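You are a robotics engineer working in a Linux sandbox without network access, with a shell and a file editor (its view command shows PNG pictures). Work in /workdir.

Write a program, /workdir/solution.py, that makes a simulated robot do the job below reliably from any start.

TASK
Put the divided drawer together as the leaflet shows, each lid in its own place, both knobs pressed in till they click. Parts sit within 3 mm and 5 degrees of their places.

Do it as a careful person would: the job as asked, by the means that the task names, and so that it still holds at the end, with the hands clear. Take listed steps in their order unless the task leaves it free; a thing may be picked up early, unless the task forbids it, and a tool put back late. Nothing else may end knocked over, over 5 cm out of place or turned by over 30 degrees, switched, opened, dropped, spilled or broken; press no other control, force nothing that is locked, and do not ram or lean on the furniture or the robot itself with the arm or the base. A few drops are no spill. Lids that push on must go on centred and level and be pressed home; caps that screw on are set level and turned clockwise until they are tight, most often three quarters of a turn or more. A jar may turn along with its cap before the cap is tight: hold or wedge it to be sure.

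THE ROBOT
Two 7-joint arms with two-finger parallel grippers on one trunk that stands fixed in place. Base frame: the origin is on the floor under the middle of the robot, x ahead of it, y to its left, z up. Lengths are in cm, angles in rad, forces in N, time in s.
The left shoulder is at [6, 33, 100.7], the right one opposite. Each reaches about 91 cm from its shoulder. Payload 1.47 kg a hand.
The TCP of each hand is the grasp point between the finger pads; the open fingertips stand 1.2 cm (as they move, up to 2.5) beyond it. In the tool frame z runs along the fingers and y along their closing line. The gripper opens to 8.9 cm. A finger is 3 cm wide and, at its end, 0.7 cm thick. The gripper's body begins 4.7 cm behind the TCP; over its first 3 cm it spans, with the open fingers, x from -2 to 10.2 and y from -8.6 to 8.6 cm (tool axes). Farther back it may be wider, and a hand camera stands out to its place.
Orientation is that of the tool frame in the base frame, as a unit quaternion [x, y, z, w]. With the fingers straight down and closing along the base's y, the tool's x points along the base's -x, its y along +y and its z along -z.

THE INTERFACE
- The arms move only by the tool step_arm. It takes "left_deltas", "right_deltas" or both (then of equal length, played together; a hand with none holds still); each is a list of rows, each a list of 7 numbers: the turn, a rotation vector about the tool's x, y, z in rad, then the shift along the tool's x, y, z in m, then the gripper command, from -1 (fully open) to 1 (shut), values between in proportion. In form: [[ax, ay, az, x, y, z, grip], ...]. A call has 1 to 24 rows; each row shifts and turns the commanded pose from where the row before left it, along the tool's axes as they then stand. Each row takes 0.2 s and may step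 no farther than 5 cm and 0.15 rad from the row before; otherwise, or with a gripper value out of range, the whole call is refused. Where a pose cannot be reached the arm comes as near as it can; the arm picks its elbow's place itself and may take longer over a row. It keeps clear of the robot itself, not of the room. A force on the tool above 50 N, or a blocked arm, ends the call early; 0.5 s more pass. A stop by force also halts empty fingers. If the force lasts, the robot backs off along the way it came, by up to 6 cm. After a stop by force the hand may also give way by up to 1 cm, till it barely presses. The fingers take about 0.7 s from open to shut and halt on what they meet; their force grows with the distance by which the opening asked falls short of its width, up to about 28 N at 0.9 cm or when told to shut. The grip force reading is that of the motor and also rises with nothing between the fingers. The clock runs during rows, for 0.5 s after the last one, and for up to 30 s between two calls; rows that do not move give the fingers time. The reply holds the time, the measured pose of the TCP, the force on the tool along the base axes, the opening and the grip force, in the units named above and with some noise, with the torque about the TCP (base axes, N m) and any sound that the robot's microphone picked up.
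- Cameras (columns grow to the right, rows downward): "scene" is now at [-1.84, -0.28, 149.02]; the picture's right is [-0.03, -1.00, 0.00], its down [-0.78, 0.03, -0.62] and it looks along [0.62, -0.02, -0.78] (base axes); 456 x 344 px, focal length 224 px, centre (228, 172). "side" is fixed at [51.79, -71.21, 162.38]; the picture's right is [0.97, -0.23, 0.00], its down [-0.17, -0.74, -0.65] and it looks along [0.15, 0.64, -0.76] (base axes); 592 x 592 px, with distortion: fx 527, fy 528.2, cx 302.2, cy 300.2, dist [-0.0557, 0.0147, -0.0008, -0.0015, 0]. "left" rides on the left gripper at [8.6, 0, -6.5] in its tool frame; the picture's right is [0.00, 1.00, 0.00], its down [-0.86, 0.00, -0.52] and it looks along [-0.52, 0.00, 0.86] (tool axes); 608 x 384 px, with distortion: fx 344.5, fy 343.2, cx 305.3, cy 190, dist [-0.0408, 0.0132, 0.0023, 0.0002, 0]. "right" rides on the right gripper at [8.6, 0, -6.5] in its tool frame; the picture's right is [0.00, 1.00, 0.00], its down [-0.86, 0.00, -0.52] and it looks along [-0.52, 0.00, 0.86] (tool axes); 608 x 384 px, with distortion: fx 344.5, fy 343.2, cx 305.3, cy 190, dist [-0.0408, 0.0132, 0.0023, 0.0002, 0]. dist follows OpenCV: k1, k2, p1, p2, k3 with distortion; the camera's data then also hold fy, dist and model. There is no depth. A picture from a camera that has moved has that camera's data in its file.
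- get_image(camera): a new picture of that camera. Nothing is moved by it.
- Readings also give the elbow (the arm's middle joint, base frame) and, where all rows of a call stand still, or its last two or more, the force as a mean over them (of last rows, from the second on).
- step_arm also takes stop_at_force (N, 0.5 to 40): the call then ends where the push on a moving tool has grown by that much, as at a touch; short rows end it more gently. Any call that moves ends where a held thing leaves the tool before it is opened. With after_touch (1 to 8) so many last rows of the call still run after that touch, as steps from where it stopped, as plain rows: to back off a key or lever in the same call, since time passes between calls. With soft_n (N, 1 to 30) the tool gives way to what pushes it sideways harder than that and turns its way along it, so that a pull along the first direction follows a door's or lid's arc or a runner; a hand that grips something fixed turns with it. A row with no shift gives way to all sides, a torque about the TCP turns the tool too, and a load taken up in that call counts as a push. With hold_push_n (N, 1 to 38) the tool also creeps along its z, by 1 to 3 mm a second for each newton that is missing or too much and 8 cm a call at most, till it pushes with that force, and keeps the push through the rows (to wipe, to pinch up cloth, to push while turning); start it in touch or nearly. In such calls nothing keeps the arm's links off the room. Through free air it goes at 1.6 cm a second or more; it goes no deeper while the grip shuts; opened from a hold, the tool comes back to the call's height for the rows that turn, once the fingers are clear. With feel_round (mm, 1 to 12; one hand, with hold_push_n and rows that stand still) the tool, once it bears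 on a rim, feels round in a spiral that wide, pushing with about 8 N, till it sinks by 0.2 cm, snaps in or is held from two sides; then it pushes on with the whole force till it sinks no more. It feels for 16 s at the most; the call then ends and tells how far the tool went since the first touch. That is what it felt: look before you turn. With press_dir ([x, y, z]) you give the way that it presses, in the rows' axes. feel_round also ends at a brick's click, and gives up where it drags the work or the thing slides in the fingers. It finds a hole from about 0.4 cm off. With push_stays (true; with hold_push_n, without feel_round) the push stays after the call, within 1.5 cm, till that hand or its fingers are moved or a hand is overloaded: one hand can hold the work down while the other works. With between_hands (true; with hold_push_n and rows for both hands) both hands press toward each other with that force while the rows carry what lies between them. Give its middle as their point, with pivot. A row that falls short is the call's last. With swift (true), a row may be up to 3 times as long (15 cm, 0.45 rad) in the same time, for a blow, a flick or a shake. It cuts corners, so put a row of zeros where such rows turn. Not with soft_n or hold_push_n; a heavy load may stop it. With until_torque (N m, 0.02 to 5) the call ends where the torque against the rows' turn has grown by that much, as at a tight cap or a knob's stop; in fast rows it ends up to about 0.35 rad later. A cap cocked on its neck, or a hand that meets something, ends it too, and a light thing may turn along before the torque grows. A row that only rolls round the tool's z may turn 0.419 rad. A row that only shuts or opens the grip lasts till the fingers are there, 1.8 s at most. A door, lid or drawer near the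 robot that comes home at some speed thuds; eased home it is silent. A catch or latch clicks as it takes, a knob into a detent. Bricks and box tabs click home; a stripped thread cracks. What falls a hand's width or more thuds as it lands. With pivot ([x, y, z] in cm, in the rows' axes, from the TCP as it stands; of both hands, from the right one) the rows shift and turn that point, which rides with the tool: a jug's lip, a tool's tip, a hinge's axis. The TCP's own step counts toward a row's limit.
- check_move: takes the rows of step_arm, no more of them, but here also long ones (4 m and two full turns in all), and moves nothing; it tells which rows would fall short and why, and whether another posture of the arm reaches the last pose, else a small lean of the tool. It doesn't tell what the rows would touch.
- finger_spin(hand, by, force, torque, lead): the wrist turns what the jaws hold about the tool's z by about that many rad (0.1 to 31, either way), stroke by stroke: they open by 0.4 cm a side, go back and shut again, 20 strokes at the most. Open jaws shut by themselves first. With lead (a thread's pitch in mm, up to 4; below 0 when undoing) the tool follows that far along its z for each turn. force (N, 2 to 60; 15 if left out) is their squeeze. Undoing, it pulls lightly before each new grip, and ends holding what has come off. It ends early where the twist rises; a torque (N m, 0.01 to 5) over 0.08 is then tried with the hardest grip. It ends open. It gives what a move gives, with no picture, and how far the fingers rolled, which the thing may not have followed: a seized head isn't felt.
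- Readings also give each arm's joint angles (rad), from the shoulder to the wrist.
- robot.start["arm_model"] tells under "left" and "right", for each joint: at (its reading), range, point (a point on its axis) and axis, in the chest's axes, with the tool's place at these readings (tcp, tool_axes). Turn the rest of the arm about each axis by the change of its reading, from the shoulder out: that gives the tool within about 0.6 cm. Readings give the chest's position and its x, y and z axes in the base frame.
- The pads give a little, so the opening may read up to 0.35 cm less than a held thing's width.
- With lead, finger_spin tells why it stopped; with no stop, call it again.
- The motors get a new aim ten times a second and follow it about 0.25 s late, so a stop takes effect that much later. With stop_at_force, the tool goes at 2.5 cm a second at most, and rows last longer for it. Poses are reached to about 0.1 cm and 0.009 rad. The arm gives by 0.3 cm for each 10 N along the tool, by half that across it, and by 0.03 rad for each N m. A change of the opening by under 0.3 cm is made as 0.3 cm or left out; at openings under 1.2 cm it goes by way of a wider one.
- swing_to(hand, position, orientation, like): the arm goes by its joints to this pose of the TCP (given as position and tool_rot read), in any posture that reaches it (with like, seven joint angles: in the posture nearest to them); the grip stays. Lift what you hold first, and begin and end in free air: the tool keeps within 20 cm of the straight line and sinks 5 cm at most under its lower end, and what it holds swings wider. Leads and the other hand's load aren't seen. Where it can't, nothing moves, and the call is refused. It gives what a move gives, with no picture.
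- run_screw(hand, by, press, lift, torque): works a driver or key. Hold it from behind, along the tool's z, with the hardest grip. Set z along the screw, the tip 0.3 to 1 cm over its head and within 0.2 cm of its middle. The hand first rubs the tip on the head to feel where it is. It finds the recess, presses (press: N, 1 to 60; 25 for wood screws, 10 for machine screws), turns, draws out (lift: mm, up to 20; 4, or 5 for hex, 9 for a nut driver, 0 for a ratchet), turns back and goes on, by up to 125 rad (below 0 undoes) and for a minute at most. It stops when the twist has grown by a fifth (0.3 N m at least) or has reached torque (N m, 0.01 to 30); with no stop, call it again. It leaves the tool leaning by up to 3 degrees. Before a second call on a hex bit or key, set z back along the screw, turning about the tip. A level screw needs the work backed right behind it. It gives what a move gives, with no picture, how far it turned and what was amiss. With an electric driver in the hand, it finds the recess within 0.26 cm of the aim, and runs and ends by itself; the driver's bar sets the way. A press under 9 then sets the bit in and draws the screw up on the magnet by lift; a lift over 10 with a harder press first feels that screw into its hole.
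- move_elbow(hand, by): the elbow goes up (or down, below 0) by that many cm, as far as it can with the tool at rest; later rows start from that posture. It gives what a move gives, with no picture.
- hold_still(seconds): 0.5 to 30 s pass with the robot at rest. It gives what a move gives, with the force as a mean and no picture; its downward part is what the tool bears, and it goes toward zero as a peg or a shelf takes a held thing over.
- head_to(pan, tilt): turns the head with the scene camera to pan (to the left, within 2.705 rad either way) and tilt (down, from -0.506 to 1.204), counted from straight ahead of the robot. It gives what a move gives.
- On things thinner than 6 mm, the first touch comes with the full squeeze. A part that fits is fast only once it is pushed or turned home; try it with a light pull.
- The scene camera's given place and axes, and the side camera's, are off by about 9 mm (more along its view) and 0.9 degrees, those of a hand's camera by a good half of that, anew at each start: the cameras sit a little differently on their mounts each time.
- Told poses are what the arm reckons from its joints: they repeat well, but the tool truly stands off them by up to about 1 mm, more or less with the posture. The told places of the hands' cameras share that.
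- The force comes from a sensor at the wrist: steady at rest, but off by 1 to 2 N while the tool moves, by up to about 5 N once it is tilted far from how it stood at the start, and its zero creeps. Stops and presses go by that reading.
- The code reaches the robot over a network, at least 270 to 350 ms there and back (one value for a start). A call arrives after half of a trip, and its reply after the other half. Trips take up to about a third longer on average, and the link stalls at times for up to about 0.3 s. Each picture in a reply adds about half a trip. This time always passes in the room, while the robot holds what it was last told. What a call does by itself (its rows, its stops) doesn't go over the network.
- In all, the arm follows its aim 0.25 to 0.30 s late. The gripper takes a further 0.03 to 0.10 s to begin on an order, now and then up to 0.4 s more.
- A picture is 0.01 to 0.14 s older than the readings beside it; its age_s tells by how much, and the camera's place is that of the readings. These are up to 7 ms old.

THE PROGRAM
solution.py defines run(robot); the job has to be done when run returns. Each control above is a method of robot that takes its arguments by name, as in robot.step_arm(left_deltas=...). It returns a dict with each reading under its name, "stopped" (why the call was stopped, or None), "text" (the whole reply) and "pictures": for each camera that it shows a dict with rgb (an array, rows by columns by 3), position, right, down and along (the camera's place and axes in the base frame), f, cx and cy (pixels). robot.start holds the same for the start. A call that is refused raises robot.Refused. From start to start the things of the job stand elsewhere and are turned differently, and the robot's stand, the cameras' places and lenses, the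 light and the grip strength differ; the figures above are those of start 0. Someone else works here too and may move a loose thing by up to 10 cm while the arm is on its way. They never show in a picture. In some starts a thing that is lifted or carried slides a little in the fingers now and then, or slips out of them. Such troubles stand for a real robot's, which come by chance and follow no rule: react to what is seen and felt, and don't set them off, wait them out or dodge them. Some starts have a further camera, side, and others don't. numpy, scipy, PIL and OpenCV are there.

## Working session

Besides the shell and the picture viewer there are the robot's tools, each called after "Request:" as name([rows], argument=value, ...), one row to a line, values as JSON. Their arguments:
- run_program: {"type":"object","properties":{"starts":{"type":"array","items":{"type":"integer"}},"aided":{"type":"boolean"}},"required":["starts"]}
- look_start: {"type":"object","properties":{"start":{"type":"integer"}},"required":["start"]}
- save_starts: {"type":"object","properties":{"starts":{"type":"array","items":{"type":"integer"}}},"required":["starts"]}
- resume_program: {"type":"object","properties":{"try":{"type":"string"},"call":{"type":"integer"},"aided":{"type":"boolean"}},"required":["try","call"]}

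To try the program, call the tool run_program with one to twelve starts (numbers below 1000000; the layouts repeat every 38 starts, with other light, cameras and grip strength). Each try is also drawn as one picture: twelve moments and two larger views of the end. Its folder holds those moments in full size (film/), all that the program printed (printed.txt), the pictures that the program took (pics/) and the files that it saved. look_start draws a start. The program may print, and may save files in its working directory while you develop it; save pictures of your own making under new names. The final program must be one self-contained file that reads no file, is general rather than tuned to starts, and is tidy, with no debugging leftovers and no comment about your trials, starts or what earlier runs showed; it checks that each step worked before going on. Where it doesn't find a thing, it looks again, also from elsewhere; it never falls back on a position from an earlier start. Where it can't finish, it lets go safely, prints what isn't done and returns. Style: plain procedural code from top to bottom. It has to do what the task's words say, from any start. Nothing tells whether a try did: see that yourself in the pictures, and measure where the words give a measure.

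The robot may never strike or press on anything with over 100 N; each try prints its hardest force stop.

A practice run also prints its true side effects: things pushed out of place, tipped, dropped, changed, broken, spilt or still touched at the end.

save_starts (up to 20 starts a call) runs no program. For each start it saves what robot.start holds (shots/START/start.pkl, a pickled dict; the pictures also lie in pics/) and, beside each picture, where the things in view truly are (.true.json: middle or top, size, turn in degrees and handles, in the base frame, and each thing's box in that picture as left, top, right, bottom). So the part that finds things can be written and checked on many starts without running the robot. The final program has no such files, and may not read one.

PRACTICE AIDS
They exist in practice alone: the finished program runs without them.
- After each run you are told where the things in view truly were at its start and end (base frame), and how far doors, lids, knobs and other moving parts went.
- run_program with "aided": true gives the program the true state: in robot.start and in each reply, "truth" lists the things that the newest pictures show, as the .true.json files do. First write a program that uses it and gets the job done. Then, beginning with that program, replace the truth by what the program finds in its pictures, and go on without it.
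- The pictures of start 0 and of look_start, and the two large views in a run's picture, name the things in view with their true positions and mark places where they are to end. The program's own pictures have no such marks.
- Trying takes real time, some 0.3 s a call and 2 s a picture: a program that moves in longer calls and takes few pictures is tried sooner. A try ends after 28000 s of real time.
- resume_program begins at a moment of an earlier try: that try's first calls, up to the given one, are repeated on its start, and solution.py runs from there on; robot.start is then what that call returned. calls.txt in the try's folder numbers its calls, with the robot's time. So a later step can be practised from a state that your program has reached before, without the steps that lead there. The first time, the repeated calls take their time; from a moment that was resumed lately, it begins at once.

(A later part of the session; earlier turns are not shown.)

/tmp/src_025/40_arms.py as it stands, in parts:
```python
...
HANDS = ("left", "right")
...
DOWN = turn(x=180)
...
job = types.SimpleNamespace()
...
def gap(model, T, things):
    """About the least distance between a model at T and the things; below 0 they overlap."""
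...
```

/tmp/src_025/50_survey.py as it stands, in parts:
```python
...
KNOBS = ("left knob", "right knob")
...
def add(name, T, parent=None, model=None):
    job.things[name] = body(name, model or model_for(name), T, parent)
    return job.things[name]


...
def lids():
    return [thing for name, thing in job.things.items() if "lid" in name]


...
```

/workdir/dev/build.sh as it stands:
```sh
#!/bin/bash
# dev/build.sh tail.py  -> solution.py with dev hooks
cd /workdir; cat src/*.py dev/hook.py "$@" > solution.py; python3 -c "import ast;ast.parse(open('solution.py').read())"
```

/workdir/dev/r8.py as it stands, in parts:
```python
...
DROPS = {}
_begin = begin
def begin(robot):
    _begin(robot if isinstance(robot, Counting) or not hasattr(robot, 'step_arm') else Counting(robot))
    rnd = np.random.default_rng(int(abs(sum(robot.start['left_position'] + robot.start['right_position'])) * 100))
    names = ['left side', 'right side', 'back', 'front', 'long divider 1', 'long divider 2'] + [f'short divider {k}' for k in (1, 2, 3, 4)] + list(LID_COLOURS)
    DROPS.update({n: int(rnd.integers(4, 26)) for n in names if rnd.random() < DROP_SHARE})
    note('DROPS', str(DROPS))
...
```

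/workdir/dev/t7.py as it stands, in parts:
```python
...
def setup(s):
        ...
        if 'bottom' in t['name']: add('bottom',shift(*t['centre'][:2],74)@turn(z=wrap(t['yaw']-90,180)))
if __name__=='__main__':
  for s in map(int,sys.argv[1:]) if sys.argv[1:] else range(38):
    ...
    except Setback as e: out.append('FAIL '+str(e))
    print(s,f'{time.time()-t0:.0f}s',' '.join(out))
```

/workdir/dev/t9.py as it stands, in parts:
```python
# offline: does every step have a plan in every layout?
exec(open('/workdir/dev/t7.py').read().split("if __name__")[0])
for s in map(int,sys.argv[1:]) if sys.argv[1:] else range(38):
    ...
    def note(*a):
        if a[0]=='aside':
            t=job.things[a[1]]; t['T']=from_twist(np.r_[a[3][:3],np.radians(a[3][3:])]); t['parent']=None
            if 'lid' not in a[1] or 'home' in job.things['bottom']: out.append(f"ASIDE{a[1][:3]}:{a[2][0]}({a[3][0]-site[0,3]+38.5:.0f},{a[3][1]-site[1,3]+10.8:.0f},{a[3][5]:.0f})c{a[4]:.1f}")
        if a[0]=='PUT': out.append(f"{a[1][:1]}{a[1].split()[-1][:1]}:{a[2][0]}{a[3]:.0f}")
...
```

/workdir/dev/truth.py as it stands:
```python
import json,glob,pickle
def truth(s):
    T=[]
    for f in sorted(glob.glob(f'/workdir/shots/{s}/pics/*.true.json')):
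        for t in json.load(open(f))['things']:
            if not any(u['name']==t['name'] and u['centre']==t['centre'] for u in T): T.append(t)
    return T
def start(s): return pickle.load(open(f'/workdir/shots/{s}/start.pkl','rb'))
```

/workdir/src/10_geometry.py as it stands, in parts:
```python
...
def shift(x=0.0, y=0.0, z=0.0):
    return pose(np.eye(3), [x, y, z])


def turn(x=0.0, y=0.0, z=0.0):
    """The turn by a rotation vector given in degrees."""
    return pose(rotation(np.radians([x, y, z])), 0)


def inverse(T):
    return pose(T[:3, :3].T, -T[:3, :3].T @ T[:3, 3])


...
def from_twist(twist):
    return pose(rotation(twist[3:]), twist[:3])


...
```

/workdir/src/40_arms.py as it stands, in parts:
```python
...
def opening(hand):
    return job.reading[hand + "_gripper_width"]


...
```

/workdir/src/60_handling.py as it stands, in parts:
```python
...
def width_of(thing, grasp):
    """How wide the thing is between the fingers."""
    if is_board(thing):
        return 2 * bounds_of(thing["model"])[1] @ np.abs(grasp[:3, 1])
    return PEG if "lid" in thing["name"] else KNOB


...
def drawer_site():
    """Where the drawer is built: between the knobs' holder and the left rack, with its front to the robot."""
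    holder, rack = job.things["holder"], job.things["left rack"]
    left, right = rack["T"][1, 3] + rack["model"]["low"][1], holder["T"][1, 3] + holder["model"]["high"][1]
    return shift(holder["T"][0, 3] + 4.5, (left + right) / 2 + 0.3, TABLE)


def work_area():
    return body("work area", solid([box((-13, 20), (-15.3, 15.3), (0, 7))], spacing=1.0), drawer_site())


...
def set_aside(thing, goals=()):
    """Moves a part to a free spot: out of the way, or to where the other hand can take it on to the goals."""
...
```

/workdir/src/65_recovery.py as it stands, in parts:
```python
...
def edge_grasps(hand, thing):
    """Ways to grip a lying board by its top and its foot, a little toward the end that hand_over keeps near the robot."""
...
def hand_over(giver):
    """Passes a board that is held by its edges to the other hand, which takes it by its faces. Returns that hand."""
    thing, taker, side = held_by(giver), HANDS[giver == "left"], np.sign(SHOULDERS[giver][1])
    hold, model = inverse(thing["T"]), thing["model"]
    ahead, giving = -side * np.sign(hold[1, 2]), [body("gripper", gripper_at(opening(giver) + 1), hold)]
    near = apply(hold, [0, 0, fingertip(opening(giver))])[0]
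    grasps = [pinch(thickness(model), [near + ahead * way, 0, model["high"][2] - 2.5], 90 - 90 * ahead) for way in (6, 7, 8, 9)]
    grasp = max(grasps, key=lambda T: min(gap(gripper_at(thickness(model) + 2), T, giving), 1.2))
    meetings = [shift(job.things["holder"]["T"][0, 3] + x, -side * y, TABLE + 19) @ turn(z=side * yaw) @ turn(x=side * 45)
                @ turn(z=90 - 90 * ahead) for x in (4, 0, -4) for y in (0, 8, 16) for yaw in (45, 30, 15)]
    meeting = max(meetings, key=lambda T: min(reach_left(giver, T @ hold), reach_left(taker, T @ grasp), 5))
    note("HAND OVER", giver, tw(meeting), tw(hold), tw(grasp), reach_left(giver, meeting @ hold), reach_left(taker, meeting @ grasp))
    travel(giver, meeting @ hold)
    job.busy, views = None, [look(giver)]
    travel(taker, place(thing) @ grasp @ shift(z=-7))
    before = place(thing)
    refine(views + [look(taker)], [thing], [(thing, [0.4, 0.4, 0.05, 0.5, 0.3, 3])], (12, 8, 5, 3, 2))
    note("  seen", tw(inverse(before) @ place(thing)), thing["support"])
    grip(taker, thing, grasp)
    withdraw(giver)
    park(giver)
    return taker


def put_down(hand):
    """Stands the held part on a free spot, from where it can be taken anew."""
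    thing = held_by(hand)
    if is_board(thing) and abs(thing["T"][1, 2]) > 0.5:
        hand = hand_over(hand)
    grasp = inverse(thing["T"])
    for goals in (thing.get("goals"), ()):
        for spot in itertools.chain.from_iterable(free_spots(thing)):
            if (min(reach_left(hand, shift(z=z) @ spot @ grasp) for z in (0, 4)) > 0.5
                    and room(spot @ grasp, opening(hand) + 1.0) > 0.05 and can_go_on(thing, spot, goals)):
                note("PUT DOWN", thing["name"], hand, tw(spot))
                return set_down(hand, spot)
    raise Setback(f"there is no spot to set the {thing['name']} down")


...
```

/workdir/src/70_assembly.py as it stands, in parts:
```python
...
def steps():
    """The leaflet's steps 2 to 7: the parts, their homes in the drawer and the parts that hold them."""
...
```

```bash
cd /workdir; cat > dev/t16.py <<'EOF'
# offline: hand-over reach and put-down spots
exec(open('/workdir/dev/t7.py').read().split("if __name__")[0])
for s in map(int,sys.argv[1:]):
    setup(s); site=drawer_site(); out=[]; t0=time.time()
    for name, y in zip(KNOBS, (2.6, -2.6)): add(name, shift(-1.94, y, 2.74) @ turn(y=-6), job.things["holder"])
    take=lambda *a:None; travel=lambda *a,**k:None; touch=lambda *a,**k:True; set_down=lambda *a:None; park=lambda *a:None; look=lambda *a:None; withdraw=lambda *a:None
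    def refine(v,ts,*a): ts[0]['support']=1
    def grip(h,t,g): t['T'],t['parent']=inverse(g),h; job.reading[h+'_gripper_width']=width_of(t,g)
    def note(*a):
        if a[0]=='aside':
            t=job.things[a[1]]; t['T']=from_twist(np.r_[a[3][:3],np.radians(a[3][3:])]); t['parent']=None
        if a[0]=='PUT DOWN': out.append(f"{a[2][0]}({a[3][0]-site[0,3]+38.5:.0f},{a[3][1]-site[1,3]+10.8:.0f},{a[3][5]:.0f})")
        if a[0]=='HAND OVER': out.append(f"[{min(a[5],a[6]):.0f}]")
    for lid in lids():
        if gap(lid["model"], lid["T"], [work_area()]) < 0.3: set_aside(lid)
    B=job.things['bottom']; B['T']=site; B['home']=np.eye(4)
    for names,homes,hosts in steps():
        if 'lid' in names[0]: break
        for k,n in enumerate(names):
            t=job.things[n]; t['goals']=[site@h for h in homes]
            if n in ('left side','right side','front','long divider 1','short divider 1'):
              out.append('\n   '+n)
              for giver in HANDS:
                t['parent']=None; t['T']=site@shift(z=5)@turn(x=90*np.random.choice([-1,1]))
                g=min(edge_grasps(giver,t),key=lambda e:e[0]+np.random.rand()*.1)[1]; grip(giver,t,g)
                t1=time.time()
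                try: put_down(giver)
                except Setback as e: out.append('FAIL')
                out.append(f'{time.time()-t1:.0f}s')
            t['T'],t['parent']=homes[2*k],B
    print(s,f'{time.time()-t0:.0f}s',' '.join(out),flush=True)
EOF
time python3 dev/t16.py 16 5 20 32 0 8
```

```text
16 28s 
   left side [7] r(32,-27,90) 3s [7] l(32,-27,90) 3s 
   right side [7] r(32,-27,90) 3s [5] l(32,-27,-90) 3s 
   front [7] r(28,-22,90) 3s [7] l(31,44,90) 3s 
   long divider 1 [5] r(32,-30,90) 2s [5] l(42,51,0) 2s 
   short divider 1 [5] r(42,-15,90) 1s [5] l(37,36,90) 1s
5 30s 
   left side [7] r(28,-16,90) 5s [7] l(38,53,0) 3s 
   right side [7] r(40,-30,90) 3s [7] l(38,53,0) 3s 
   front [7] FAIL 6s [5] l(43,53,180) 2s 
   long divider 1 [5] r(40,-34,90) 3s [5] l(42,51,0) 2s 
   short divider 1 [5] r(42,-15,90) 1s [5] l(37,36,90) 1s
20 18s 
   left side [12] r(48,-7,0) 1s [12] l(48,-7,0) 1s 
   right side [12] r(48,-7,0) 1s [12] l(48,-7,0) 1s 
   front [13] r(28,-22,90) 3s [13] l(43,53,180) 2s 
   long divider 1 [11] r(52,-7,180) 2s [11] l(52,-7,0) 2s 
   short divider 1 [11] r(48,-7,0) 1s [11] l(48,-7,0) 1s
32 25s 
   left side [7] r(40,-30,90) 3s [7] l(38,53,0) 3s 
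   right side [7] r(32,-36,90) 3s [7] l(38,53,0) 3s 
   front [5] FAIL 6s [7] l(43,53,0) 2s 
   long divider 1 [5] r(40,-19,90) 2s [5] l(42,51,180) 2s 
   short divider 1 [5] r(40,-15,90) 1s [5] l(37,36,90) 1s
0 23s 
   left side [7] r(28,-16,90) 4s [7] l(38,53,0) 3s 
   right side [5] r(40,-16,90) 2s [8] l(38,53,180) 3s 
   front [5] r(28,-22,90) 3s [7] l(43,53,180) 2s 
   long divider 1 [5] r(30,-19,90) 3s [5] l(42,51,0) 2s 
   short divider 1 [5] r(40,-15,90) 1s [5] l(37,36,90) 1s
8 23s 
   left side [9] r(48,-7,180) 1s [9] l(30,36,90) 6s 
   right side [5] r(48,-7,0) 1s [9] l(38,53,180) 3s 
   front [8] r(49,-39,180) 3s [5] l(43,53,180) 2s 
   long divider 1 [5] r(52,-7,0) 2s [5] l(42,51,0) 2s 
   short divider 1 [5] r(48,-7,0) 1s [9] l(37,36,90) 1s
real	2m28.717s
user	2m28.253s
sys	0m0.133s
```

```bash
cd /workdir; dev/build.sh dev/r8.py; cp -r src /tmp/src_026
```

```text
(no output)
```

Request:
run_program(starts=[200,201,202,203,204,205,207,208])

```text
start 200: the program crashed; ended at 0 s after 0 calls; force stops 0; side effects: none; picture: runs/026_start200/film.png
truly, at the start (base frame, cm): drawer bottom middle [70.2, 1.9, 74.5], turned -99.0 degrees; left drawer side middle [62.7, 23.5, 78.1], turned -90.0 degrees; right drawer side middle [65.7, -21.5, 78.1], turned -90.0 degrees; drawer back middle [62.0, 37.0, 77.6], turned 0.0 degrees; oak drawer front middle [62.0, 42.0, 78.1], turned 0.0 degrees; long divider middle [62.0, 32.5, 76.6], turned 0.0 degrees; long divider middle [62.0, 28.0, 76.6], turned 0.0 degrees; short divider middle [65.0, -26.0, 76.6], turned 0.0 degrees; short divider middle [65.0, -30.5, 76.6], turned 0.0 degrees; short divider middle [65.0, -35.0, 76.6], turned 0.0 degrees; short divider middle [65.0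, -39.5, 76.6], turned 0.0 degrees; walnut lid middle [47.9, -33.2, 75.3], turned -73.0 degrees; maple lid middle [71.8, -48.8, 75.3], turned -16.0 degrees; cherry lid middle [53.9, -46.8, 75.3], turned 152.0 degrees; walnut knob middle [48.1, -12.9, 76.9], turned -90.0 degrees; walnut knob middle [48.1, -18.1, 76.9], turned -90.0 degrees
truly, at the end (base frame, cm): drawer bottom middle [70.2, 1.9, 74.5], turned -99.0 degrees; left drawer side middle [62.7, 23.5, 78.1], turned -90.0 degrees; right drawer side middle [65.7, -21.5, 78.1], turned -90.0 degrees; drawer back middle [62.0, 37.0, 77.6], turned 0.0 degrees; oak drawer front middle [62.0, 42.0, 78.1], turned 0.0 degrees; long divider middle [62.0, 32.5, 76.6], turned 0.0 degrees; long divider middle [62.0, 28.0, 76.6], turned 0.0 degrees; short divider middle [65.0, -26.0, 76.6], turned 0.0 degrees; short divider middle [65.0, -30.5, 76.6], turned 0.0 degrees; short divider middle [65.0, -35.0, 76.6], turned 0.0 degrees; short divider middle [65.0, -39.5, 76.6], turned 0.0 degrees; walnut lid middle [47.9, -33.2, 75.3], turned -73.0 degrees; maple lid middle [71.8, -48.8, 75.3], turned -16.0 degrees; cherry lid middle [53.9, -46.8, 75.3], turned 152.0 degrees; walnut knob middle [48.1, -12.9, 76.9], turned -90.0 degrees; walnut knob middle [48.1, -18.1, 76.9], turned -90.0 degrees
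Traceback (most recent call last):
  File "solution.py", line 2240, in run
    begin(robot)
    ~~~~~^^^^^^^
  File "solution.py", line 2304, in begin
    _begin(robot if isinstance(robot, Counting) or not hasattr(robot, 'step_arm') else Counting(robot))
    ~~~~~~^^^^^^^^^^^^^^^^^^^^^^^^^^^^^^^^^^^^^^^^^^^^^^^^^^^^^^^^^^^^^^^^^^^^^^^^^^^^^^^^^^^^^^^^^^^^^
  File "solution.py", line 2299, in begin
    _begin(robot if isinstance(robot, Counting) or not hasattr(robot, 'step_arm') else Counting(robot))
    ~~~~~~^^^^^^^^^^^^^^^^^^^^^^^^^^^^^^^^^^^^^^^^^^^^^^^^^^^^^^^^^^^^^^^^^^^^^^^^^^^^^^^^^^^^^^^^^^^^^
  File "solution.py", line 2299, in begin
    _begin(robot if isinstance(robot, Counting) or not hasattr(robot, 'step_arm') else Counting(robot))
    ~~~~~~^^^^^^^^^^^^^^^^^^^^^^^^^^^^^^^^^^^^^^^^^^^^^^^^^^^^^^^^^^^^^^^^^^^^^^^^^^^^^^^^^^^^^^^^^^^^^
  File "solution.py", line 2299, in begin
    _begin(robot if isinstance(robot, Counting) or not hasattr(robot, 'step_arm') else Counting(robot))
    ~~~~~~^^^^^^^^^^^^^^^^^^^^^^^^^^^^^^^^^^^^^^^^^^^^^^^^^^^^^^^^^^^^^^^^^^^^^^^^^^^^^^^^^^^^^^^^^^^^^
RecursionError: maximum recursion depth exceeded

start 201: the program crashed; ended at 0 s after 0 calls; force stops 0; side effects: none; picture: runs/026_start201/film.png
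truly, at the start (base frame, cm): drawer bottom middle [67.6, -5.8, 74.5], turned 93.0 degrees; left drawer side middle [62.7, 23.5, 78.1], turned -90.0 degrees; right drawer side middle [65.7, -21.5, 78.1], turned -90.0 degrees; drawer back middle [62.0, 37.0, 77.6], turned 0.0 degrees; oak drawer front middle [62.0, 42.0, 78.1], turned 0.0 degrees; long divider middle [62.0, 32.5, 76.6], turned 0.0 degrees; long divider middle [62.0, 28.0, 76.6], turned 0.0 degrees; short divider middle [65.0, -26.0, 76.6], turned 0.0 degrees; short divider middle [65.0, -30.5, 76.6], turned 0.0 degrees; short divider middle [65.0, -35.0, 76.6], turned 0.0 degrees; short divider middle [65.0, -39.5, 76.6], turned 0.0 degrees; walnut lid middle [49.5, -35.0, 75.3], turned 11.0 degrees; maple lid middle [50.9, -44.7, 75.3], turned -121.0 degrees; cherry lid middle [48.6, -4.3, 75.3], turned -118.0 degrees; walnut knob middle [48.1, -12.9, 76.9], turned -90.0 degrees; walnut knob middle [48.1, -18.1, 76.9], turned -90.0 degrees
truly, at the end (base frame, cm): drawer bottom middle [67.6, -5.8, 74.5], turned 93.0 degrees; left drawer side middle [62.7, 23.5, 78.1], turned -90.0 degrees; right drawer side middle [65.7, -21.5, 78.1], turned -90.0 degrees; drawer back middle [62.0, 37.0, 77.6], turned 0.0 degrees; oak drawer front middle [62.0, 42.0, 78.1], turned 0.0 degrees; long divider middle [62.0, 32.5, 76.6], turned 0.0 degrees; long divider middle [62.0, 28.0, 76.6], turned 0.0 degrees; short divider middle [65.0, -26.0, 76.6], turned 0.0 degrees; short divider middle [65.0, -30.5, 76.6], turned 0.0 degrees; short divider middle [65.0, -35.0, 76.6], turned 0.0 degrees; short divider middle [65.0, -39.5, 76.6], turned 0.0 degrees; walnut lid middle [49.5, -35.0, 75.3], turned 11.0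 degrees; maple lid middle [50.9, -44.7, 75.3], turned -121.0 degrees; cherry lid middle [48.6, -4.3, 75.3], turned -118.0 degrees; walnut knob middle [48.1, -12.9, 76.9], turned -90.0 degrees; walnut knob middle [48.1, -18.1, 76.9], turned -90.0 degrees
Traceback (most recent call last):
  File "solution.py", line 2240, in run
    begin(robot)
    ~~~~~^^^^^^^
  File "solution.py", line 2304, in begin
    _begin(robot if isinstance(robot, Counting) or not hasattr(robot, 'step_arm') else Counting(robot))
    ~~~~~~^^^^^^^^^^^^^^^^^^^^^^^^^^^^^^^^^^^^^^^^^^^^^^^^^^^^^^^^^^^^^^^^^^^^^^^^^^^^^^^^^^^^^^^^^^^^^
  File "solution.py", line 2299, in begin
    _begin(robot if isinstance(robot, Counting) or not hasattr(robot, 'step_arm') else Counting(robot))
    ~~~~~~^^^^^^^^^^^^^^^^^^^^^^^^^^^^^^^^^^^^^^^^^^^^^^^^^^^^^^^^^^^^^^^^^^^^^^^^^^^^^^^^^^^^^^^^^^^^^
  File "solution.py", line 2299, in begin
    _begin(robot if isinstance(robot, Counting) or not hasattr(robot, 'step_arm') else Counting(robot))
    ~~~~~~^^^^^^^^^^^^^^^^^^^^^^^^^^^^^^^^^^^^^^^^^^^^^^^^^^^^^^^^^^^^^^^^^^^^^^^^^^^^^^^^^^^^^^^^^^^^^
  File "solution.py", line 2299, in begin
    _begin(robot if isinstance(robot, Counting) or not hasattr(robot, 'step_arm') else Counting(robot))
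    ~~~~~~^^^^^^^^^^^^^^^^^^^^^^^^^^^^^^^^^^^^^^^^^^^^^^^^^^^^^^^^^^^^^^^^^^^^^^^^^^^^^^^^^^^^^^^^^^^^^
RecursionError: maximum recursion depth exceeded

start 202: the program crashed; ended at 0 s after 0 calls; force stops 0; side effects: none; picture: runs/026_start202/film.png
truly, at the start (base frame, cm): drawer bottom middle [54.3, 15.6, 74.5], turned 6.0 degrees; left drawer side middle [47.7, 28.5, 78.1], turned -90.0 degrees; right drawer side middle [50.7, -16.5, 78.1], turned -90.0 degrees; drawer back middle [47.0, 42.0, 77.6], turned 0.0 degrees; oak drawer front middle [47.0, 47.0, 78.1], turned 0.0 degrees; long divider middle [47.0, 37.5, 76.6], turned 0.0 degrees; long divider middle [47.0, 33.0, 76.6], turned 0.0 degrees; short divider middle [50.0, -21.0, 76.6], turned 0.0 degrees; short divider middle [50.0, -25.5, 76.6], turned 0.0 degrees; short divider middle [50.0, -30.0, 76.6], turned 0.0 degrees; short divider middle [50.0, -34.5, 76.6], turned 0.0 degrees; walnut lid middle [35.5, -25.6, 75.3], turned 115.0 degrees; maple lid middle [35.7, -39.1, 75.3], turned 173.0 degrees; cherry lid middle [45.9, -47.2, 75.3], turned 149.0 degrees; walnut knob middle [33.1, -7.9, 76.9], turned -90.0 degrees; walnut knob middle [33.1, -13.1, 76.9], turned -90.0 degrees
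truly, at the end (base frame, cm): drawer bottom middle [54.3, 15.6, 74.5], turned 6.0 degrees; left drawer side middle [47.7, 28.5, 78.1], turned -90.0 degrees; right drawer side middle [50.7, -16.5, 78.1], turned -90.0 degrees; drawer back middle [47.0, 42.0, 77.6], turned 0.0 degrees; oak drawer front middle [47.0, 47.0, 78.1], turned 0.0 degrees; long divider middle [47.0, 37.5, 76.6], turned 0.0 degrees; long divider middle [47.0, 33.0, 76.6], turned 0.0 degrees; short divider middle [50.0, -21.0, 76.6], turned 0.0 degrees; short divider middle [50.0, -25.5, 76.6], turned 0.0 degrees; short divider middle [50.0, -30.0, 76.6], turned 0.0 degrees; short divider middle [50.0, -34.5, 76.6], turned 0.0 degrees; walnut lid middle [35.5, -25.6, 75.3], turned 115.0 degrees; maple lid middle [35.7, -39.1, 75.3], turned 173.0 degrees; cherry lid middle [45.9, -47.2, 75.3], turned 149.0 degrees; walnut knob middle [33.1, -7.9, 76.9], turned -90.0 degrees; walnut knob middle [33.1, -13.1, 76.9], turned -90.0 degrees
Traceback (most recent call last):
  File "solution.py", line 2240, in run
    begin(robot)
    ~~~~~^^^^^^^
  File "solution.py", line 2304, in begin
    _begin(robot if isinstance(robot, Counting) or not hasattr(robot, 'step_arm') else Counting(robot))
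    ~~~~~~^^^^^^^^^^^^^^^^^^^^^^^^^^^^^^^^^^^^^^^^^^^^^^^^^^^^^^^^^^^^^^^^^^^^^^^^^^^^^^^^^^^^^^^^^^^^^
  File "solution.py", line 2299, in begin
    _begin(robot if isinstance(robot, Counting) or not hasattr(robot, 'step_arm') else Counting(robot))
    ~~~~~~^^^^^^^^^^^^^^^^^^^^^^^^^^^^^^^^^^^^^^^^^^^^^^^^^^^^^^^^^^^^^^^^^^^^^^^^^^^^^^^^^^^^^^^^^^^^^
  File "solution.py", line 2299, in begin
    _begin(robot if isinstance(robot, Counting) or not hasattr(robot, 'step_arm') else Counting(robot))
    ~~~~~~^^^^^^^^^^^^^^^^^^^^^^^^^^^^^^^^^^^^^^^^^^^^^^^^^^^^^^^^^^^^^^^^^^^^^^^^^^^^^^^^^^^^^^^^^^^^^
  File "solution.py", line 2299, in begin
    _begin(robot if isinstance(robot, Counting) or not hasattr(robot, 'step_arm') else Counting(robot))
    ~~~~~~^^^^^^^^^^^^^^^^^^^^^^^^^^^^^^^^^^^^^^^^^^^^^^^^^^^^^^^^^^^^^^^^^^^^^^^^^^^^^^^^^^^^^^^^^^^^^
RecursionError: maximum recursion depth exceeded

start 203: the program crashed; ended at 0 s after 0 calls; force stops 0; side effects: none; picture: runs/026_start203/film.png
truly, at the start (base frame, cm): drawer bottom middle [76.3, 5.4, 74.5], turned -71.0 degrees; left drawer side middle [67.7, 28.5, 78.1], turned -90.0 degrees; right drawer side middle [70.7, -16.5, 78.1], turned -90.0 degrees; drawer back middle [67.0, 42.0, 77.6], turned 0.0 degrees; oak drawer front middle [67.0, 47.0, 78.1], turned 0.0 degrees; long divider middle [67.0, 37.5, 76.6], turned 0.0 degrees; long divider middle [67.0, 33.0, 76.6], turned 0.0 degrees; short divider middle [70.0, -21.0, 76.6], turned 0.0 degrees; short divider middle [70.0, -25.5, 76.6], turned 0.0 degrees; short divider middle [70.0, -30.0, 76.6], turned 0.0 degrees; short divider middle [70.0, -34.5, 76.6], turned 0.0 degrees; walnut lid middle [55.6, -31.8, 75.3], turned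 154.0 degrees; maple lid middle [60.8, -43.0, 75.3], turned -98.0 degrees; cherry lid middle [59.3, 16.0, 75.3], turned -84.0 degrees; walnut knob middle [53.1, -7.9, 76.9], turned -90.0 degrees; walnut knob middle [53.1, -13.1, 76.9], turned -90.0 degrees
truly, at the end (base frame, cm): drawer bottom middle [76.3, 5.4, 74.5], turned -71.0 degrees; left drawer side middle [67.7, 28.5, 78.1], turned -90.0 degrees; right drawer side middle [70.7, -16.5, 78.1], turned -90.0 degrees; drawer back middle [67.0, 42.0, 77.6], turned 0.0 degrees; oak drawer front middle [67.0, 47.0, 78.1], turned 0.0 degrees; long divider middle [67.0, 37.5, 76.6], turned 0.0 degrees; long divider middle [67.0, 33.0, 76.6], turned 0.0 degrees; short divider middle [70.0, -21.0, 76.6], turned 0.0 degrees; short divider middle [70.0, -25.5, 76.6], turned 0.0 degrees; short divider middle [70.0, -30.0, 76.6], turned 0.0 degrees; short divider middle [70.0, -34.5, 76.6], turned 0.0 degrees; walnut lid middle [55.6, -31.8, 75.3], turned 154.0 degrees; maple lid middle [60.8, -43.0, 75.3], turned -98.0 degrees; cherry lid middle [59.3, 16.0, 75.3], turned -84.0 degrees; walnut knob middle [53.1, -7.9, 76.9], turned -90.0 degrees; walnut knob middle [53.1, -13.1, 76.9], turned -90.0 degrees
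Traceback (most recent call last):
  File "solution.py", line 2240, in run
    begin(robot)
    ~~~~~^^^^^^^
  File "solution.py", line 2304, in begin
    _begin(robot if isinstance(robot, Counting) or not hasattr(robot, 'step_arm') else Counting(robot))
    ~~~~~~^^^^^^^^^^^^^^^^^^^^^^^^^^^^^^^^^^^^^^^^^^^^^^^^^^^^^^^^^^^^^^^^^^^^^^^^^^^^^^^^^^^^^^^^^^^^^
  File "solution.py", line 2299, in begin
    _begin(robot if isinstance(robot, Counting) or not hasattr(robot, 'step_arm') else Counting(robot))
    ~~~~~~^^^^^^^^^^^^^^^^^^^^^^^^^^^^^^^^^^^^^^^^^^^^^^^^^^^^^^^^^^^^^^^^^^^^^^^^^^^^^^^^^^^^^^^^^^^^^
  File "solution.py", line 2299, in begin
    _begin(robot if isinstance(robot, Counting) or not hasattr(robot, 'step_arm') else Counting(robot))
    ~~~~~~^^^^^^^^^^^^^^^^^^^^^^^^^^^^^^^^^^^^^^^^^^^^^^^^^^^^^^^^^^^^^^^^^^^^^^^^^^^^^^^^^^^^^^^^^^^^^
  File "solution.py", line 2299, in begin
    _begin(robot if isinstance(robot, Counting) or not hasattr(robot, 'step_arm') else Counting(robot))
    ~~~~~~^^^^^^^^^^^^^^^^^^^^^^^^^^^^^^^^^^^^^^^^^^^^^^^^^^^^^^^^^^^^^^^^^^^^^^^^^^^^^^^^^^^^^^^^^^^^^
RecursionError: maximum recursion depth exceeded

start 204: the program crashed; ended at 0 s after 0 calls; force stops 0; side effects: none; picture: runs/026_start204/film.png
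truly, at the start (base frame, cm): drawer bottom middle [62.6, 8.3, 74.5], turned 80.0 degrees; left drawer side middle [62.7, 28.5, 78.1], turned -90.0 degrees; right drawer side middle [65.7, -16.5, 78.1], turned -90.0 degrees; drawer back middle [62.0, 42.0, 77.6], turned 0.0 degrees; oak drawer front middle [62.0, 47.0, 78.1], turned 0.0 degrees; long divider middle [62.0, 37.5, 76.6], turned 0.0 degrees; long divider middle [62.0, 33.0, 76.6], turned 0.0 degrees; short divider middle [65.0, -21.0, 76.6], turned 0.0 degrees; short divider middle [65.0, -25.5, 76.6], turned 0.0 degrees; short divider middle [65.0, -30.0, 76.6], turned 0.0 degrees; short divider middle [65.0, -34.5, 76.6], turned 0.0 degrees; walnut lid middle [47.3, -24.8, 75.3], turned 8.0 degrees; maple lid middle [47.2, -44.9, 75.3], turned -38.0 degrees; cherry lid middle [50.6, -34.9, 75.3], turned 96.0 degrees; walnut knob middle [48.1, -7.9, 76.9], turned -90.0 degrees; walnut knob middle [48.1, -13.1, 76.9], turned -90.0 degrees
truly, at the end (base frame, cm): drawer bottom middle [62.6, 8.3, 74.5], turned 80.0 degrees; left drawer side middle [62.7, 28.5, 78.1], turned -90.0 degrees; right drawer side middle [65.7, -16.5, 78.1], turned -90.0 degrees; drawer back middle [62.0, 42.0, 77.6], turned 0.0 degrees; oak drawer front middle [62.0, 47.0, 78.1], turned 0.0 degrees; long divider middle [62.0, 37.5, 76.6], turned 0.0 degrees; long divider middle [62.0, 33.0, 76.6], turned 0.0 degrees; short divider middle [65.0, -21.0, 76.6], turned 0.0 degrees; short divider middle [65.0, -25.5, 76.6], turned 0.0 degrees; short divider middle [65.0, -30.0, 76.6], turned 0.0 degrees; short divider middle [65.0, -34.5, 76.6], turned 0.0 degrees; walnut lid middle [47.3, -24.8, 75.3], turned 8.0 degrees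; maple lid middle [47.2, -44.9, 75.3], turned -38.0 degrees; cherry lid middle [50.6, -34.9, 75.3], turned 96.0 degrees; walnut knob middle [48.1, -7.9, 76.9], turned -90.0 degrees; walnut knob middle [48.1, -13.1, 76.9], turned -90.0 degrees
Traceback (most recent call last):
  File "solution.py", line 2240, in run
    begin(robot)
    ~~~~~^^^^^^^
  File "solution.py", line 2304, in begin
    _begin(robot if isinstance(robot, Counting) or not hasattr(robot, 'step_arm') else Counting(robot))
    ~~~~~~^^^^^^^^^^^^^^^^^^^^^^^^^^^^^^^^^^^^^^^^^^^^^^^^^^^^^^^^^^^^^^^^^^^^^^^^^^^^^^^^^^^^^^^^^^^^^
  File "solution.py", line 2299, in begin
    _begin(robot if isinstance(robot, Counting) or not hasattr(robot, 'step_arm') else Counting(robot))
    ~~~~~~^^^^^^^^^^^^^^^^^^^^^^^^^^^^^^^^^^^^^^^^^^^^^^^^^^^^^^^^^^^^^^^^^^^^^^^^^^^^^^^^^^^^^^^^^^^^^
  File "solution.py", line 2299, in begin
    _begin(robot if isinstance(robot, Counting) or not hasattr(robot, 'step_arm') else Counting(robot))
    ~~~~~~^^^^^^^^^^^^^^^^^^^^^^^^^^^^^^^^^^^^^^^^^^^^^^^^^^^^^^^^^^^^^^^^^^^^^^^^^^^^^^^^^^^^^^^^^^^^^
  File "solution.py", line 2299, in begin
    _begin(robot if isinstance(robot, Counting) or not hasattr(robot, 'step_arm') else Counting(robot))
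    ~~~~~~^^^^^^^^^^^^^^^^^^^^^^^^^^^^^^^^^^^^^^^^^^^^^^^^^^^^^^^^^^^^^^^^^^^^^^^^^^^^^^^^^^^^^^^^^^^^^
RecursionError: maximum recursion depth exceeded

start 205: the program crashed; ended at 0 s after 0 calls; force stops 0; side effects: none; picture: runs/026_start205/film.png
truly, at the start (base frame, cm): drawer bottom middle [69.6, 3.7, 74.5], turned -95.0 degrees; left drawer side middle [62.7, 23.5, 78.1], turned -90.0 degrees; right drawer side middle [65.7, -21.5, 78.1], turned -90.0 degrees; drawer back middle [62.0, 37.0, 77.6], turned 0.0 degrees; oak drawer front middle [62.0, 42.0, 78.1], turned 0.0 degrees; long divider middle [62.0, 32.5, 76.6], turned 0.0 degrees; long divider middle [62.0, 28.0, 76.6], turned 0.0 degrees; short divider middle [65.0, -26.0, 76.6], turned 0.0 degrees; short divider middle [65.0, -30.5, 76.6], turned 0.0 degrees; short divider middle [65.0, -35.0, 76.6], turned 0.0 degrees; short divider middle [65.0, -39.5, 76.6], turned 0.0 degrees; walnut lid middle [46.2, -4.0, 75.3], turned -11.0 degrees; maple lid middle [63.4, -49.0, 75.3], turned -53.0 degrees; cherry lid middle [50.9, 4.0, 75.3], turned 153.0 degrees; walnut knob middle [48.1, -12.9, 76.9], turned -90.0 degrees; walnut knob middle [48.1, -18.1, 76.9], turned -90.0 degrees
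truly, at the end (base frame, cm): drawer bottom middle [69.6, 3.7, 74.5], turned -95.0 degrees; left drawer side middle [62.7, 23.5, 78.1], turned -90.0 degrees; right drawer side middle [65.7, -21.5, 78.1], turned -90.0 degrees; drawer back middle [62.0, 37.0, 77.6], turned 0.0 degrees; oak drawer front middle [62.0, 42.0, 78.1], turned 0.0 degrees; long divider middle [62.0, 32.5, 76.6], turned 0.0 degrees; long divider middle [62.0, 28.0, 76.6], turned 0.0 degrees; short divider middle [65.0, -26.0, 76.6], turned 0.0 degrees; short divider middle [65.0, -30.5, 76.6], turned 0.0 degrees; short divider middle [65.0, -35.0, 76.6], turned 0.0 degrees; short divider middle [65.0, -39.5, 76.6], turned 0.0 degrees; walnut lid middle [46.2, -4.0, 75.3], turned -11.0 degrees; maple lid middle [63.4, -49.0, 75.3], turned -53.0 degrees; cherry lid middle [50.9, 4.0, 75.3], turned 153.0 degrees; walnut knob middle [48.1, -12.9, 76.9], turned -90.0 degrees; walnut knob middle [48.1, -18.1, 76.9], turned -90.0 degrees
Traceback (most recent call last):
  File "solution.py", line 2240, in run
    begin(robot)
    ~~~~~^^^^^^^
  File "solution.py", line 2304, in begin
    _begin(robot if isinstance(robot, Counting) or not hasattr(robot, 'step_arm') else Counting(robot))
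    ~~~~~~^^^^^^^^^^^^^^^^^^^^^^^^^^^^^^^^^^^^^^^^^^^^^^^^^^^^^^^^^^^^^^^^^^^^^^^^^^^^^^^^^^^^^^^^^^^^^
  File "solution.py", line 2299, in begin
    _begin(robot if isinstance(robot, Counting) or not hasattr(robot, 'step_arm') else Counting(robot))
    ~~~~~~^^^^^^^^^^^^^^^^^^^^^^^^^^^^^^^^^^^^^^^^^^^^^^^^^^^^^^^^^^^^^^^^^^^^^^^^^^^^^^^^^^^^^^^^^^^^^
  File "solution.py", line 2299, in begin
    _begin(robot if isinstance(robot, Counting) or not hasattr(robot, 'step_arm') else Counting(robot))
    ~~~~~~^^^^^^^^^^^^^^^^^^^^^^^^^^^^^^^^^^^^^^^^^^^^^^^^^^^^^^^^^^^^^^^^^^^^^^^^^^^^^^^^^^^^^^^^^^^^^
  File "solution.py", line 2299, in begin
    _begin(robot if isinstance(robot, Counting) or not hasattr(robot, 'step_arm') else Counting(robot))
    ~~~~~~^^^^^^^^^^^^^^^^^^^^^^^^^^^^^^^^^^^^^^^^^^^^^^^^^^^^^^^^^^^^^^^^^^^^^^^^^^^^^^^^^^^^^^^^^^^^^
RecursionError: maximum recursion depth exceeded

start 207: the program crashed; ended at 0 s after 0 calls; force stops 0; side effects: none; picture: runs/026_start207/film.png
truly, at the start (base frame, cm): drawer bottom middle [55.5, 11.8, 74.5], turned -72.0 degrees; left drawer side middle [57.7, 38.5, 78.1], turned -90.0 degrees; right drawer side middle [60.7, -6.5, 78.1], turned -90.0 degrees; drawer back middle [57.0, 52.0, 77.6], turned 0.0 degrees; oak drawer front middle [57.0, 57.0, 78.1], turned 0.0 degrees; long divider middle [57.0, 47.5, 76.6], turned 0.0 degrees; long divider middle [57.0, 43.0, 76.6], turned 0.0 degrees; short divider middle [60.0, -11.0, 76.6], turned 0.0 degrees; short divider middle [60.0, -15.5, 76.6], turned 0.0 degrees; short divider middle [60.0, -20.0, 76.6], turned 0.0 degrees; short divider middle [60.0, -24.5, 76.6], turned 0.0 degrees; walnut lid middle [47.4, -18.4, 75.3], turned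 173.0 degrees; maple lid middle [61.9, -38.6, 75.3], turned -11.0 degrees; cherry lid middle [40.3, -11.8, 75.3], turned -95.0 degrees; walnut knob middle [43.1, 2.1, 76.9], turned -90.0 degrees; walnut knob middle [43.1, -3.1, 76.9], turned -90.0 degrees
truly, at the end (base frame, cm): drawer bottom middle [55.5, 11.8, 74.5], turned -72.0 degrees; left drawer side middle [57.7, 38.5, 78.1], turned -90.0 degrees; right drawer side middle [60.7, -6.5, 78.1], turned -90.0 degrees; drawer back middle [57.0, 52.0, 77.6], turned 0.0 degrees; oak drawer front middle [57.0, 57.0, 78.1], turned 0.0 degrees; long divider middle [57.0, 47.5, 76.6], turned 0.0 degrees; long divider middle [57.0, 43.0, 76.6], turned 0.0 degrees; short divider middle [60.0, -11.0, 76.6], turned 0.0 degrees; short divider middle [60.0, -15.5, 76.6], turned 0.0 degrees; short divider middle [60.0, -20.0, 76.6], turned 0.0 degrees; short divider middle [60.0, -24.5, 76.6], turned 0.0 degrees; walnut lid middle [47.4, -18.4, 75.3], turned 173.0 degrees; maple lid middle [61.9, -38.6, 75.3], turned -11.0 degrees; cherry lid middle [40.3, -11.8, 75.3], turned -95.0 degrees; walnut knob middle [43.1, 2.1, 76.9], turned -90.0 degrees; walnut knob middle [43.1, -3.1, 76.9], turned -90.0 degrees
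Traceback (most recent call last):
  File "solution.py", line 2240, in run
    begin(robot)
    ~~~~~^^^^^^^
  File "solution.py", line 2304, in begin
    _begin(robot if isinstance(robot, Counting) or not hasattr(robot, 'step_arm') else Counting(robot))
    ~~~~~~^^^^^^^^^^^^^^^^^^^^^^^^^^^^^^^^^^^^^^^^^^^^^^^^^^^^^^^^^^^^^^^^^^^^^^^^^^^^^^^^^^^^^^^^^^^^^
  File "solution.py", line 2299, in begin
    _begin(robot if isinstance(robot, Counting) or not hasattr(robot, 'step_arm') else Counting(robot))
    ~~~~~~^^^^^^^^^^^^^^^^^^^^^^^^^^^^^^^^^^^^^^^^^^^^^^^^^^^^^^^^^^^^^^^^^^^^^^^^^^^^^^^^^^^^^^^^^^^^^
  File "solution.py", line 2299, in begin
    _begin(robot if isinstance(robot, Counting) or not hasattr(robot, 'step_arm') else Counting(robot))
    ~~~~~~^^^^^^^^^^^^^^^^^^^^^^^^^^^^^^^^^^^^^^^^^^^^^^^^^^^^^^^^^^^^^^^^^^^^^^^^^^^^^^^^^^^^^^^^^^^^^
  File "solution.py", line 2299, in begin
    _begin(robot if isinstance(robot, Counting) or not hasattr(robot, 'step_arm') else Counting(robot))
    ~~~~~~^^^^^^^^^^^^^^^^^^^^^^^^^^^^^^^^^^^^^^^^^^^^^^^^^^^^^^^^^^^^^^^^^^^^^^^^^^^^^^^^^^^^^^^^^^^^^
RecursionError: maximum recursion depth exceeded

start 208: the program crashed; ended at 0 s after 0 calls; force stops 0; side effects: none; picture: runs/026_start208/film.png
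truly, at the start (base frame, cm): drawer bottom middle [59.6, 7.5, 74.5], turned 155.0 degrees; left drawer side middle [62.7, 23.5, 78.1], turned -90.0 degrees; right drawer side middle [65.7, -21.5, 78.1], turned -90.0 degrees; drawer back middle [62.0, 37.0, 77.6], turned 0.0 degrees; oak drawer front middle [62.0, 42.0, 78.1], turned 0.0 degrees; long divider middle [62.0, 32.5, 76.6], turned 0.0 degrees; long divider middle [62.0, 28.0, 76.6], turned 0.0 degrees; short divider middle [65.0, -26.0, 76.6], turned 0.0 degrees; short divider middle [65.0, -30.5, 76.6], turned 0.0 degrees; short divider middle [65.0, -35.0, 76.6], turned 0.0 degrees; short divider middle [65.0, -39.5, 76.6], turned 0.0 degrees; walnut lid middle [68.2, -53.6, 75.3], turned 86.0 degrees; maple lid middle [48.6, -38.3, 75.3], turned 24.0 degrees; cherry lid middle [50.8, -25.9, 75.3], turned -156.0 degrees; walnut knob middle [48.1, -12.9, 76.9], turned -90.0 degrees; walnut knob middle [48.1, -18.1, 76.9], turned -90.0 degrees
truly, at the end (base frame, cm): drawer bottom middle [59.6, 7.5, 74.5], turned 155.0 degrees; left drawer side middle [62.7, 23.5, 78.1], turned -90.0 degrees; right drawer side middle [65.7, -21.5, 78.1], turned -90.0 degrees; drawer back middle [62.0, 37.0, 77.6], turned 0.0 degrees; oak drawer front middle [62.0, 42.0, 78.1], turned 0.0 degrees; long divider middle [62.0, 32.5, 76.6], turned 0.0 degrees; long divider middle [62.0, 28.0, 76.6], turned 0.0 degrees; short divider middle [65.0, -26.0, 76.6], turned 0.0 degrees; short divider middle [65.0, -30.5, 76.6], turned 0.0 degrees; short divider middle [65.0, -35.0, 76.6], turned 0.0 degrees; short divider middle [65.0, -39.5, 76.6], turned 0.0 degrees; walnut lid middle [68.2, -53.6, 75.3], turned 86.0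 degrees; maple lid middle [48.6, -38.3, 75.3], turned 24.0 degrees; cherry lid middle [50.8, -25.9, 75.3], turned -156.0 degrees; walnut knob middle [48.1, -12.9, 76.9], turned -90.0 degrees; walnut knob middle [48.1, -18.1, 76.9], turned -90.0 degrees
Traceback (most recent call last):
  File "solution.py", line 2240, in run
    begin(robot)
    ~~~~~^^^^^^^
  File "solution.py", line 2304, in begin
    _begin(robot if isinstance(robot, Counting) or not hasattr(robot, 'step_arm') else Counting(robot))
    ~~~~~~^^^^^^^^^^^^^^^^^^^^^^^^^^^^^^^^^^^^^^^^^^^^^^^^^^^^^^^^^^^^^^^^^^^^^^^^^^^^^^^^^^^^^^^^^^^^^
  File "solution.py", line 2299, in begin
    _begin(robot if isinstance(robot, Counting) or not hasattr(robot, 'step_arm') else Counting(robot))
    ~~~~~~^^^^^^^^^^^^^^^^^^^^^^^^^^^^^^^^^^^^^^^^^^^^^^^^^^^^^^^^^^^^^^^^^^^^^^^^^^^^^^^^^^^^^^^^^^^^^
  File "solution.py", line 2299, in begin
    _begin(robot if isinstance(robot, Counting) or not hasattr(robot, 'step_arm') else Counting(robot))
    ~~~~~~^^^^^^^^^^^^^^^^^^^^^^^^^^^^^^^^^^^^^^^^^^^^^^^^^^^^^^^^^^^^^^^^^^^^^^^^^^^^^^^^^^^^^^^^^^^^^
  File "solution.py", line 2299, in begin
    _begin(robot if isinstance(robot, Counting) or not hasattr(robot, 'step_arm') else Counting(robot))
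    ~~~~~~^^^^^^^^^^^^^^^^^^^^^^^^^^^^^^^^^^^^^^^^^^^^^^^^^^^^^^^^^^^^^^^^^^^^^^^^^^^^^^^^^^^^^^^^^^^^^
RecursionError: maximum recursion depth exceeded
```

```bash
cd /workdir; sed -i 's/_begin = begin/_begin8 = begin/; s/    _begin(robot if.*/    _begin8(robot)/' dev/r8.py
cat > dev/smoke.py <<'EOF'
import runpy, os, builtins, symtable, tempfile
src = open('/workdir/solution.py').read()
os.chdir(tempfile.mkdtemp())
g = runpy.run_path('/workdir/solution.py')
class R:
    start = dict(left_position=[1,2,3], right_position=[1,2,3]); Refused = Exception
    def step_arm(s, **k): pass
g['begin'](R())
def walk(t):
    for s in t.get_symbols():
        if s.is_global() and s.is_referenced() and s.get_name() not in g and not hasattr(builtins, s.get_name()): print('UNDEFINED', s.get_name(), 'in', t.get_name())
    for c in t.get_children(): walk(c)
walk(symtable.symtable(src, 's', 'exec')); print('smoke ok')
EOF
echo 'python3 dev/smoke.py' >> dev/build.sh; dev/build.sh dev/r8.py
```

```text
UNDEFINED k in top
smoke ok
```

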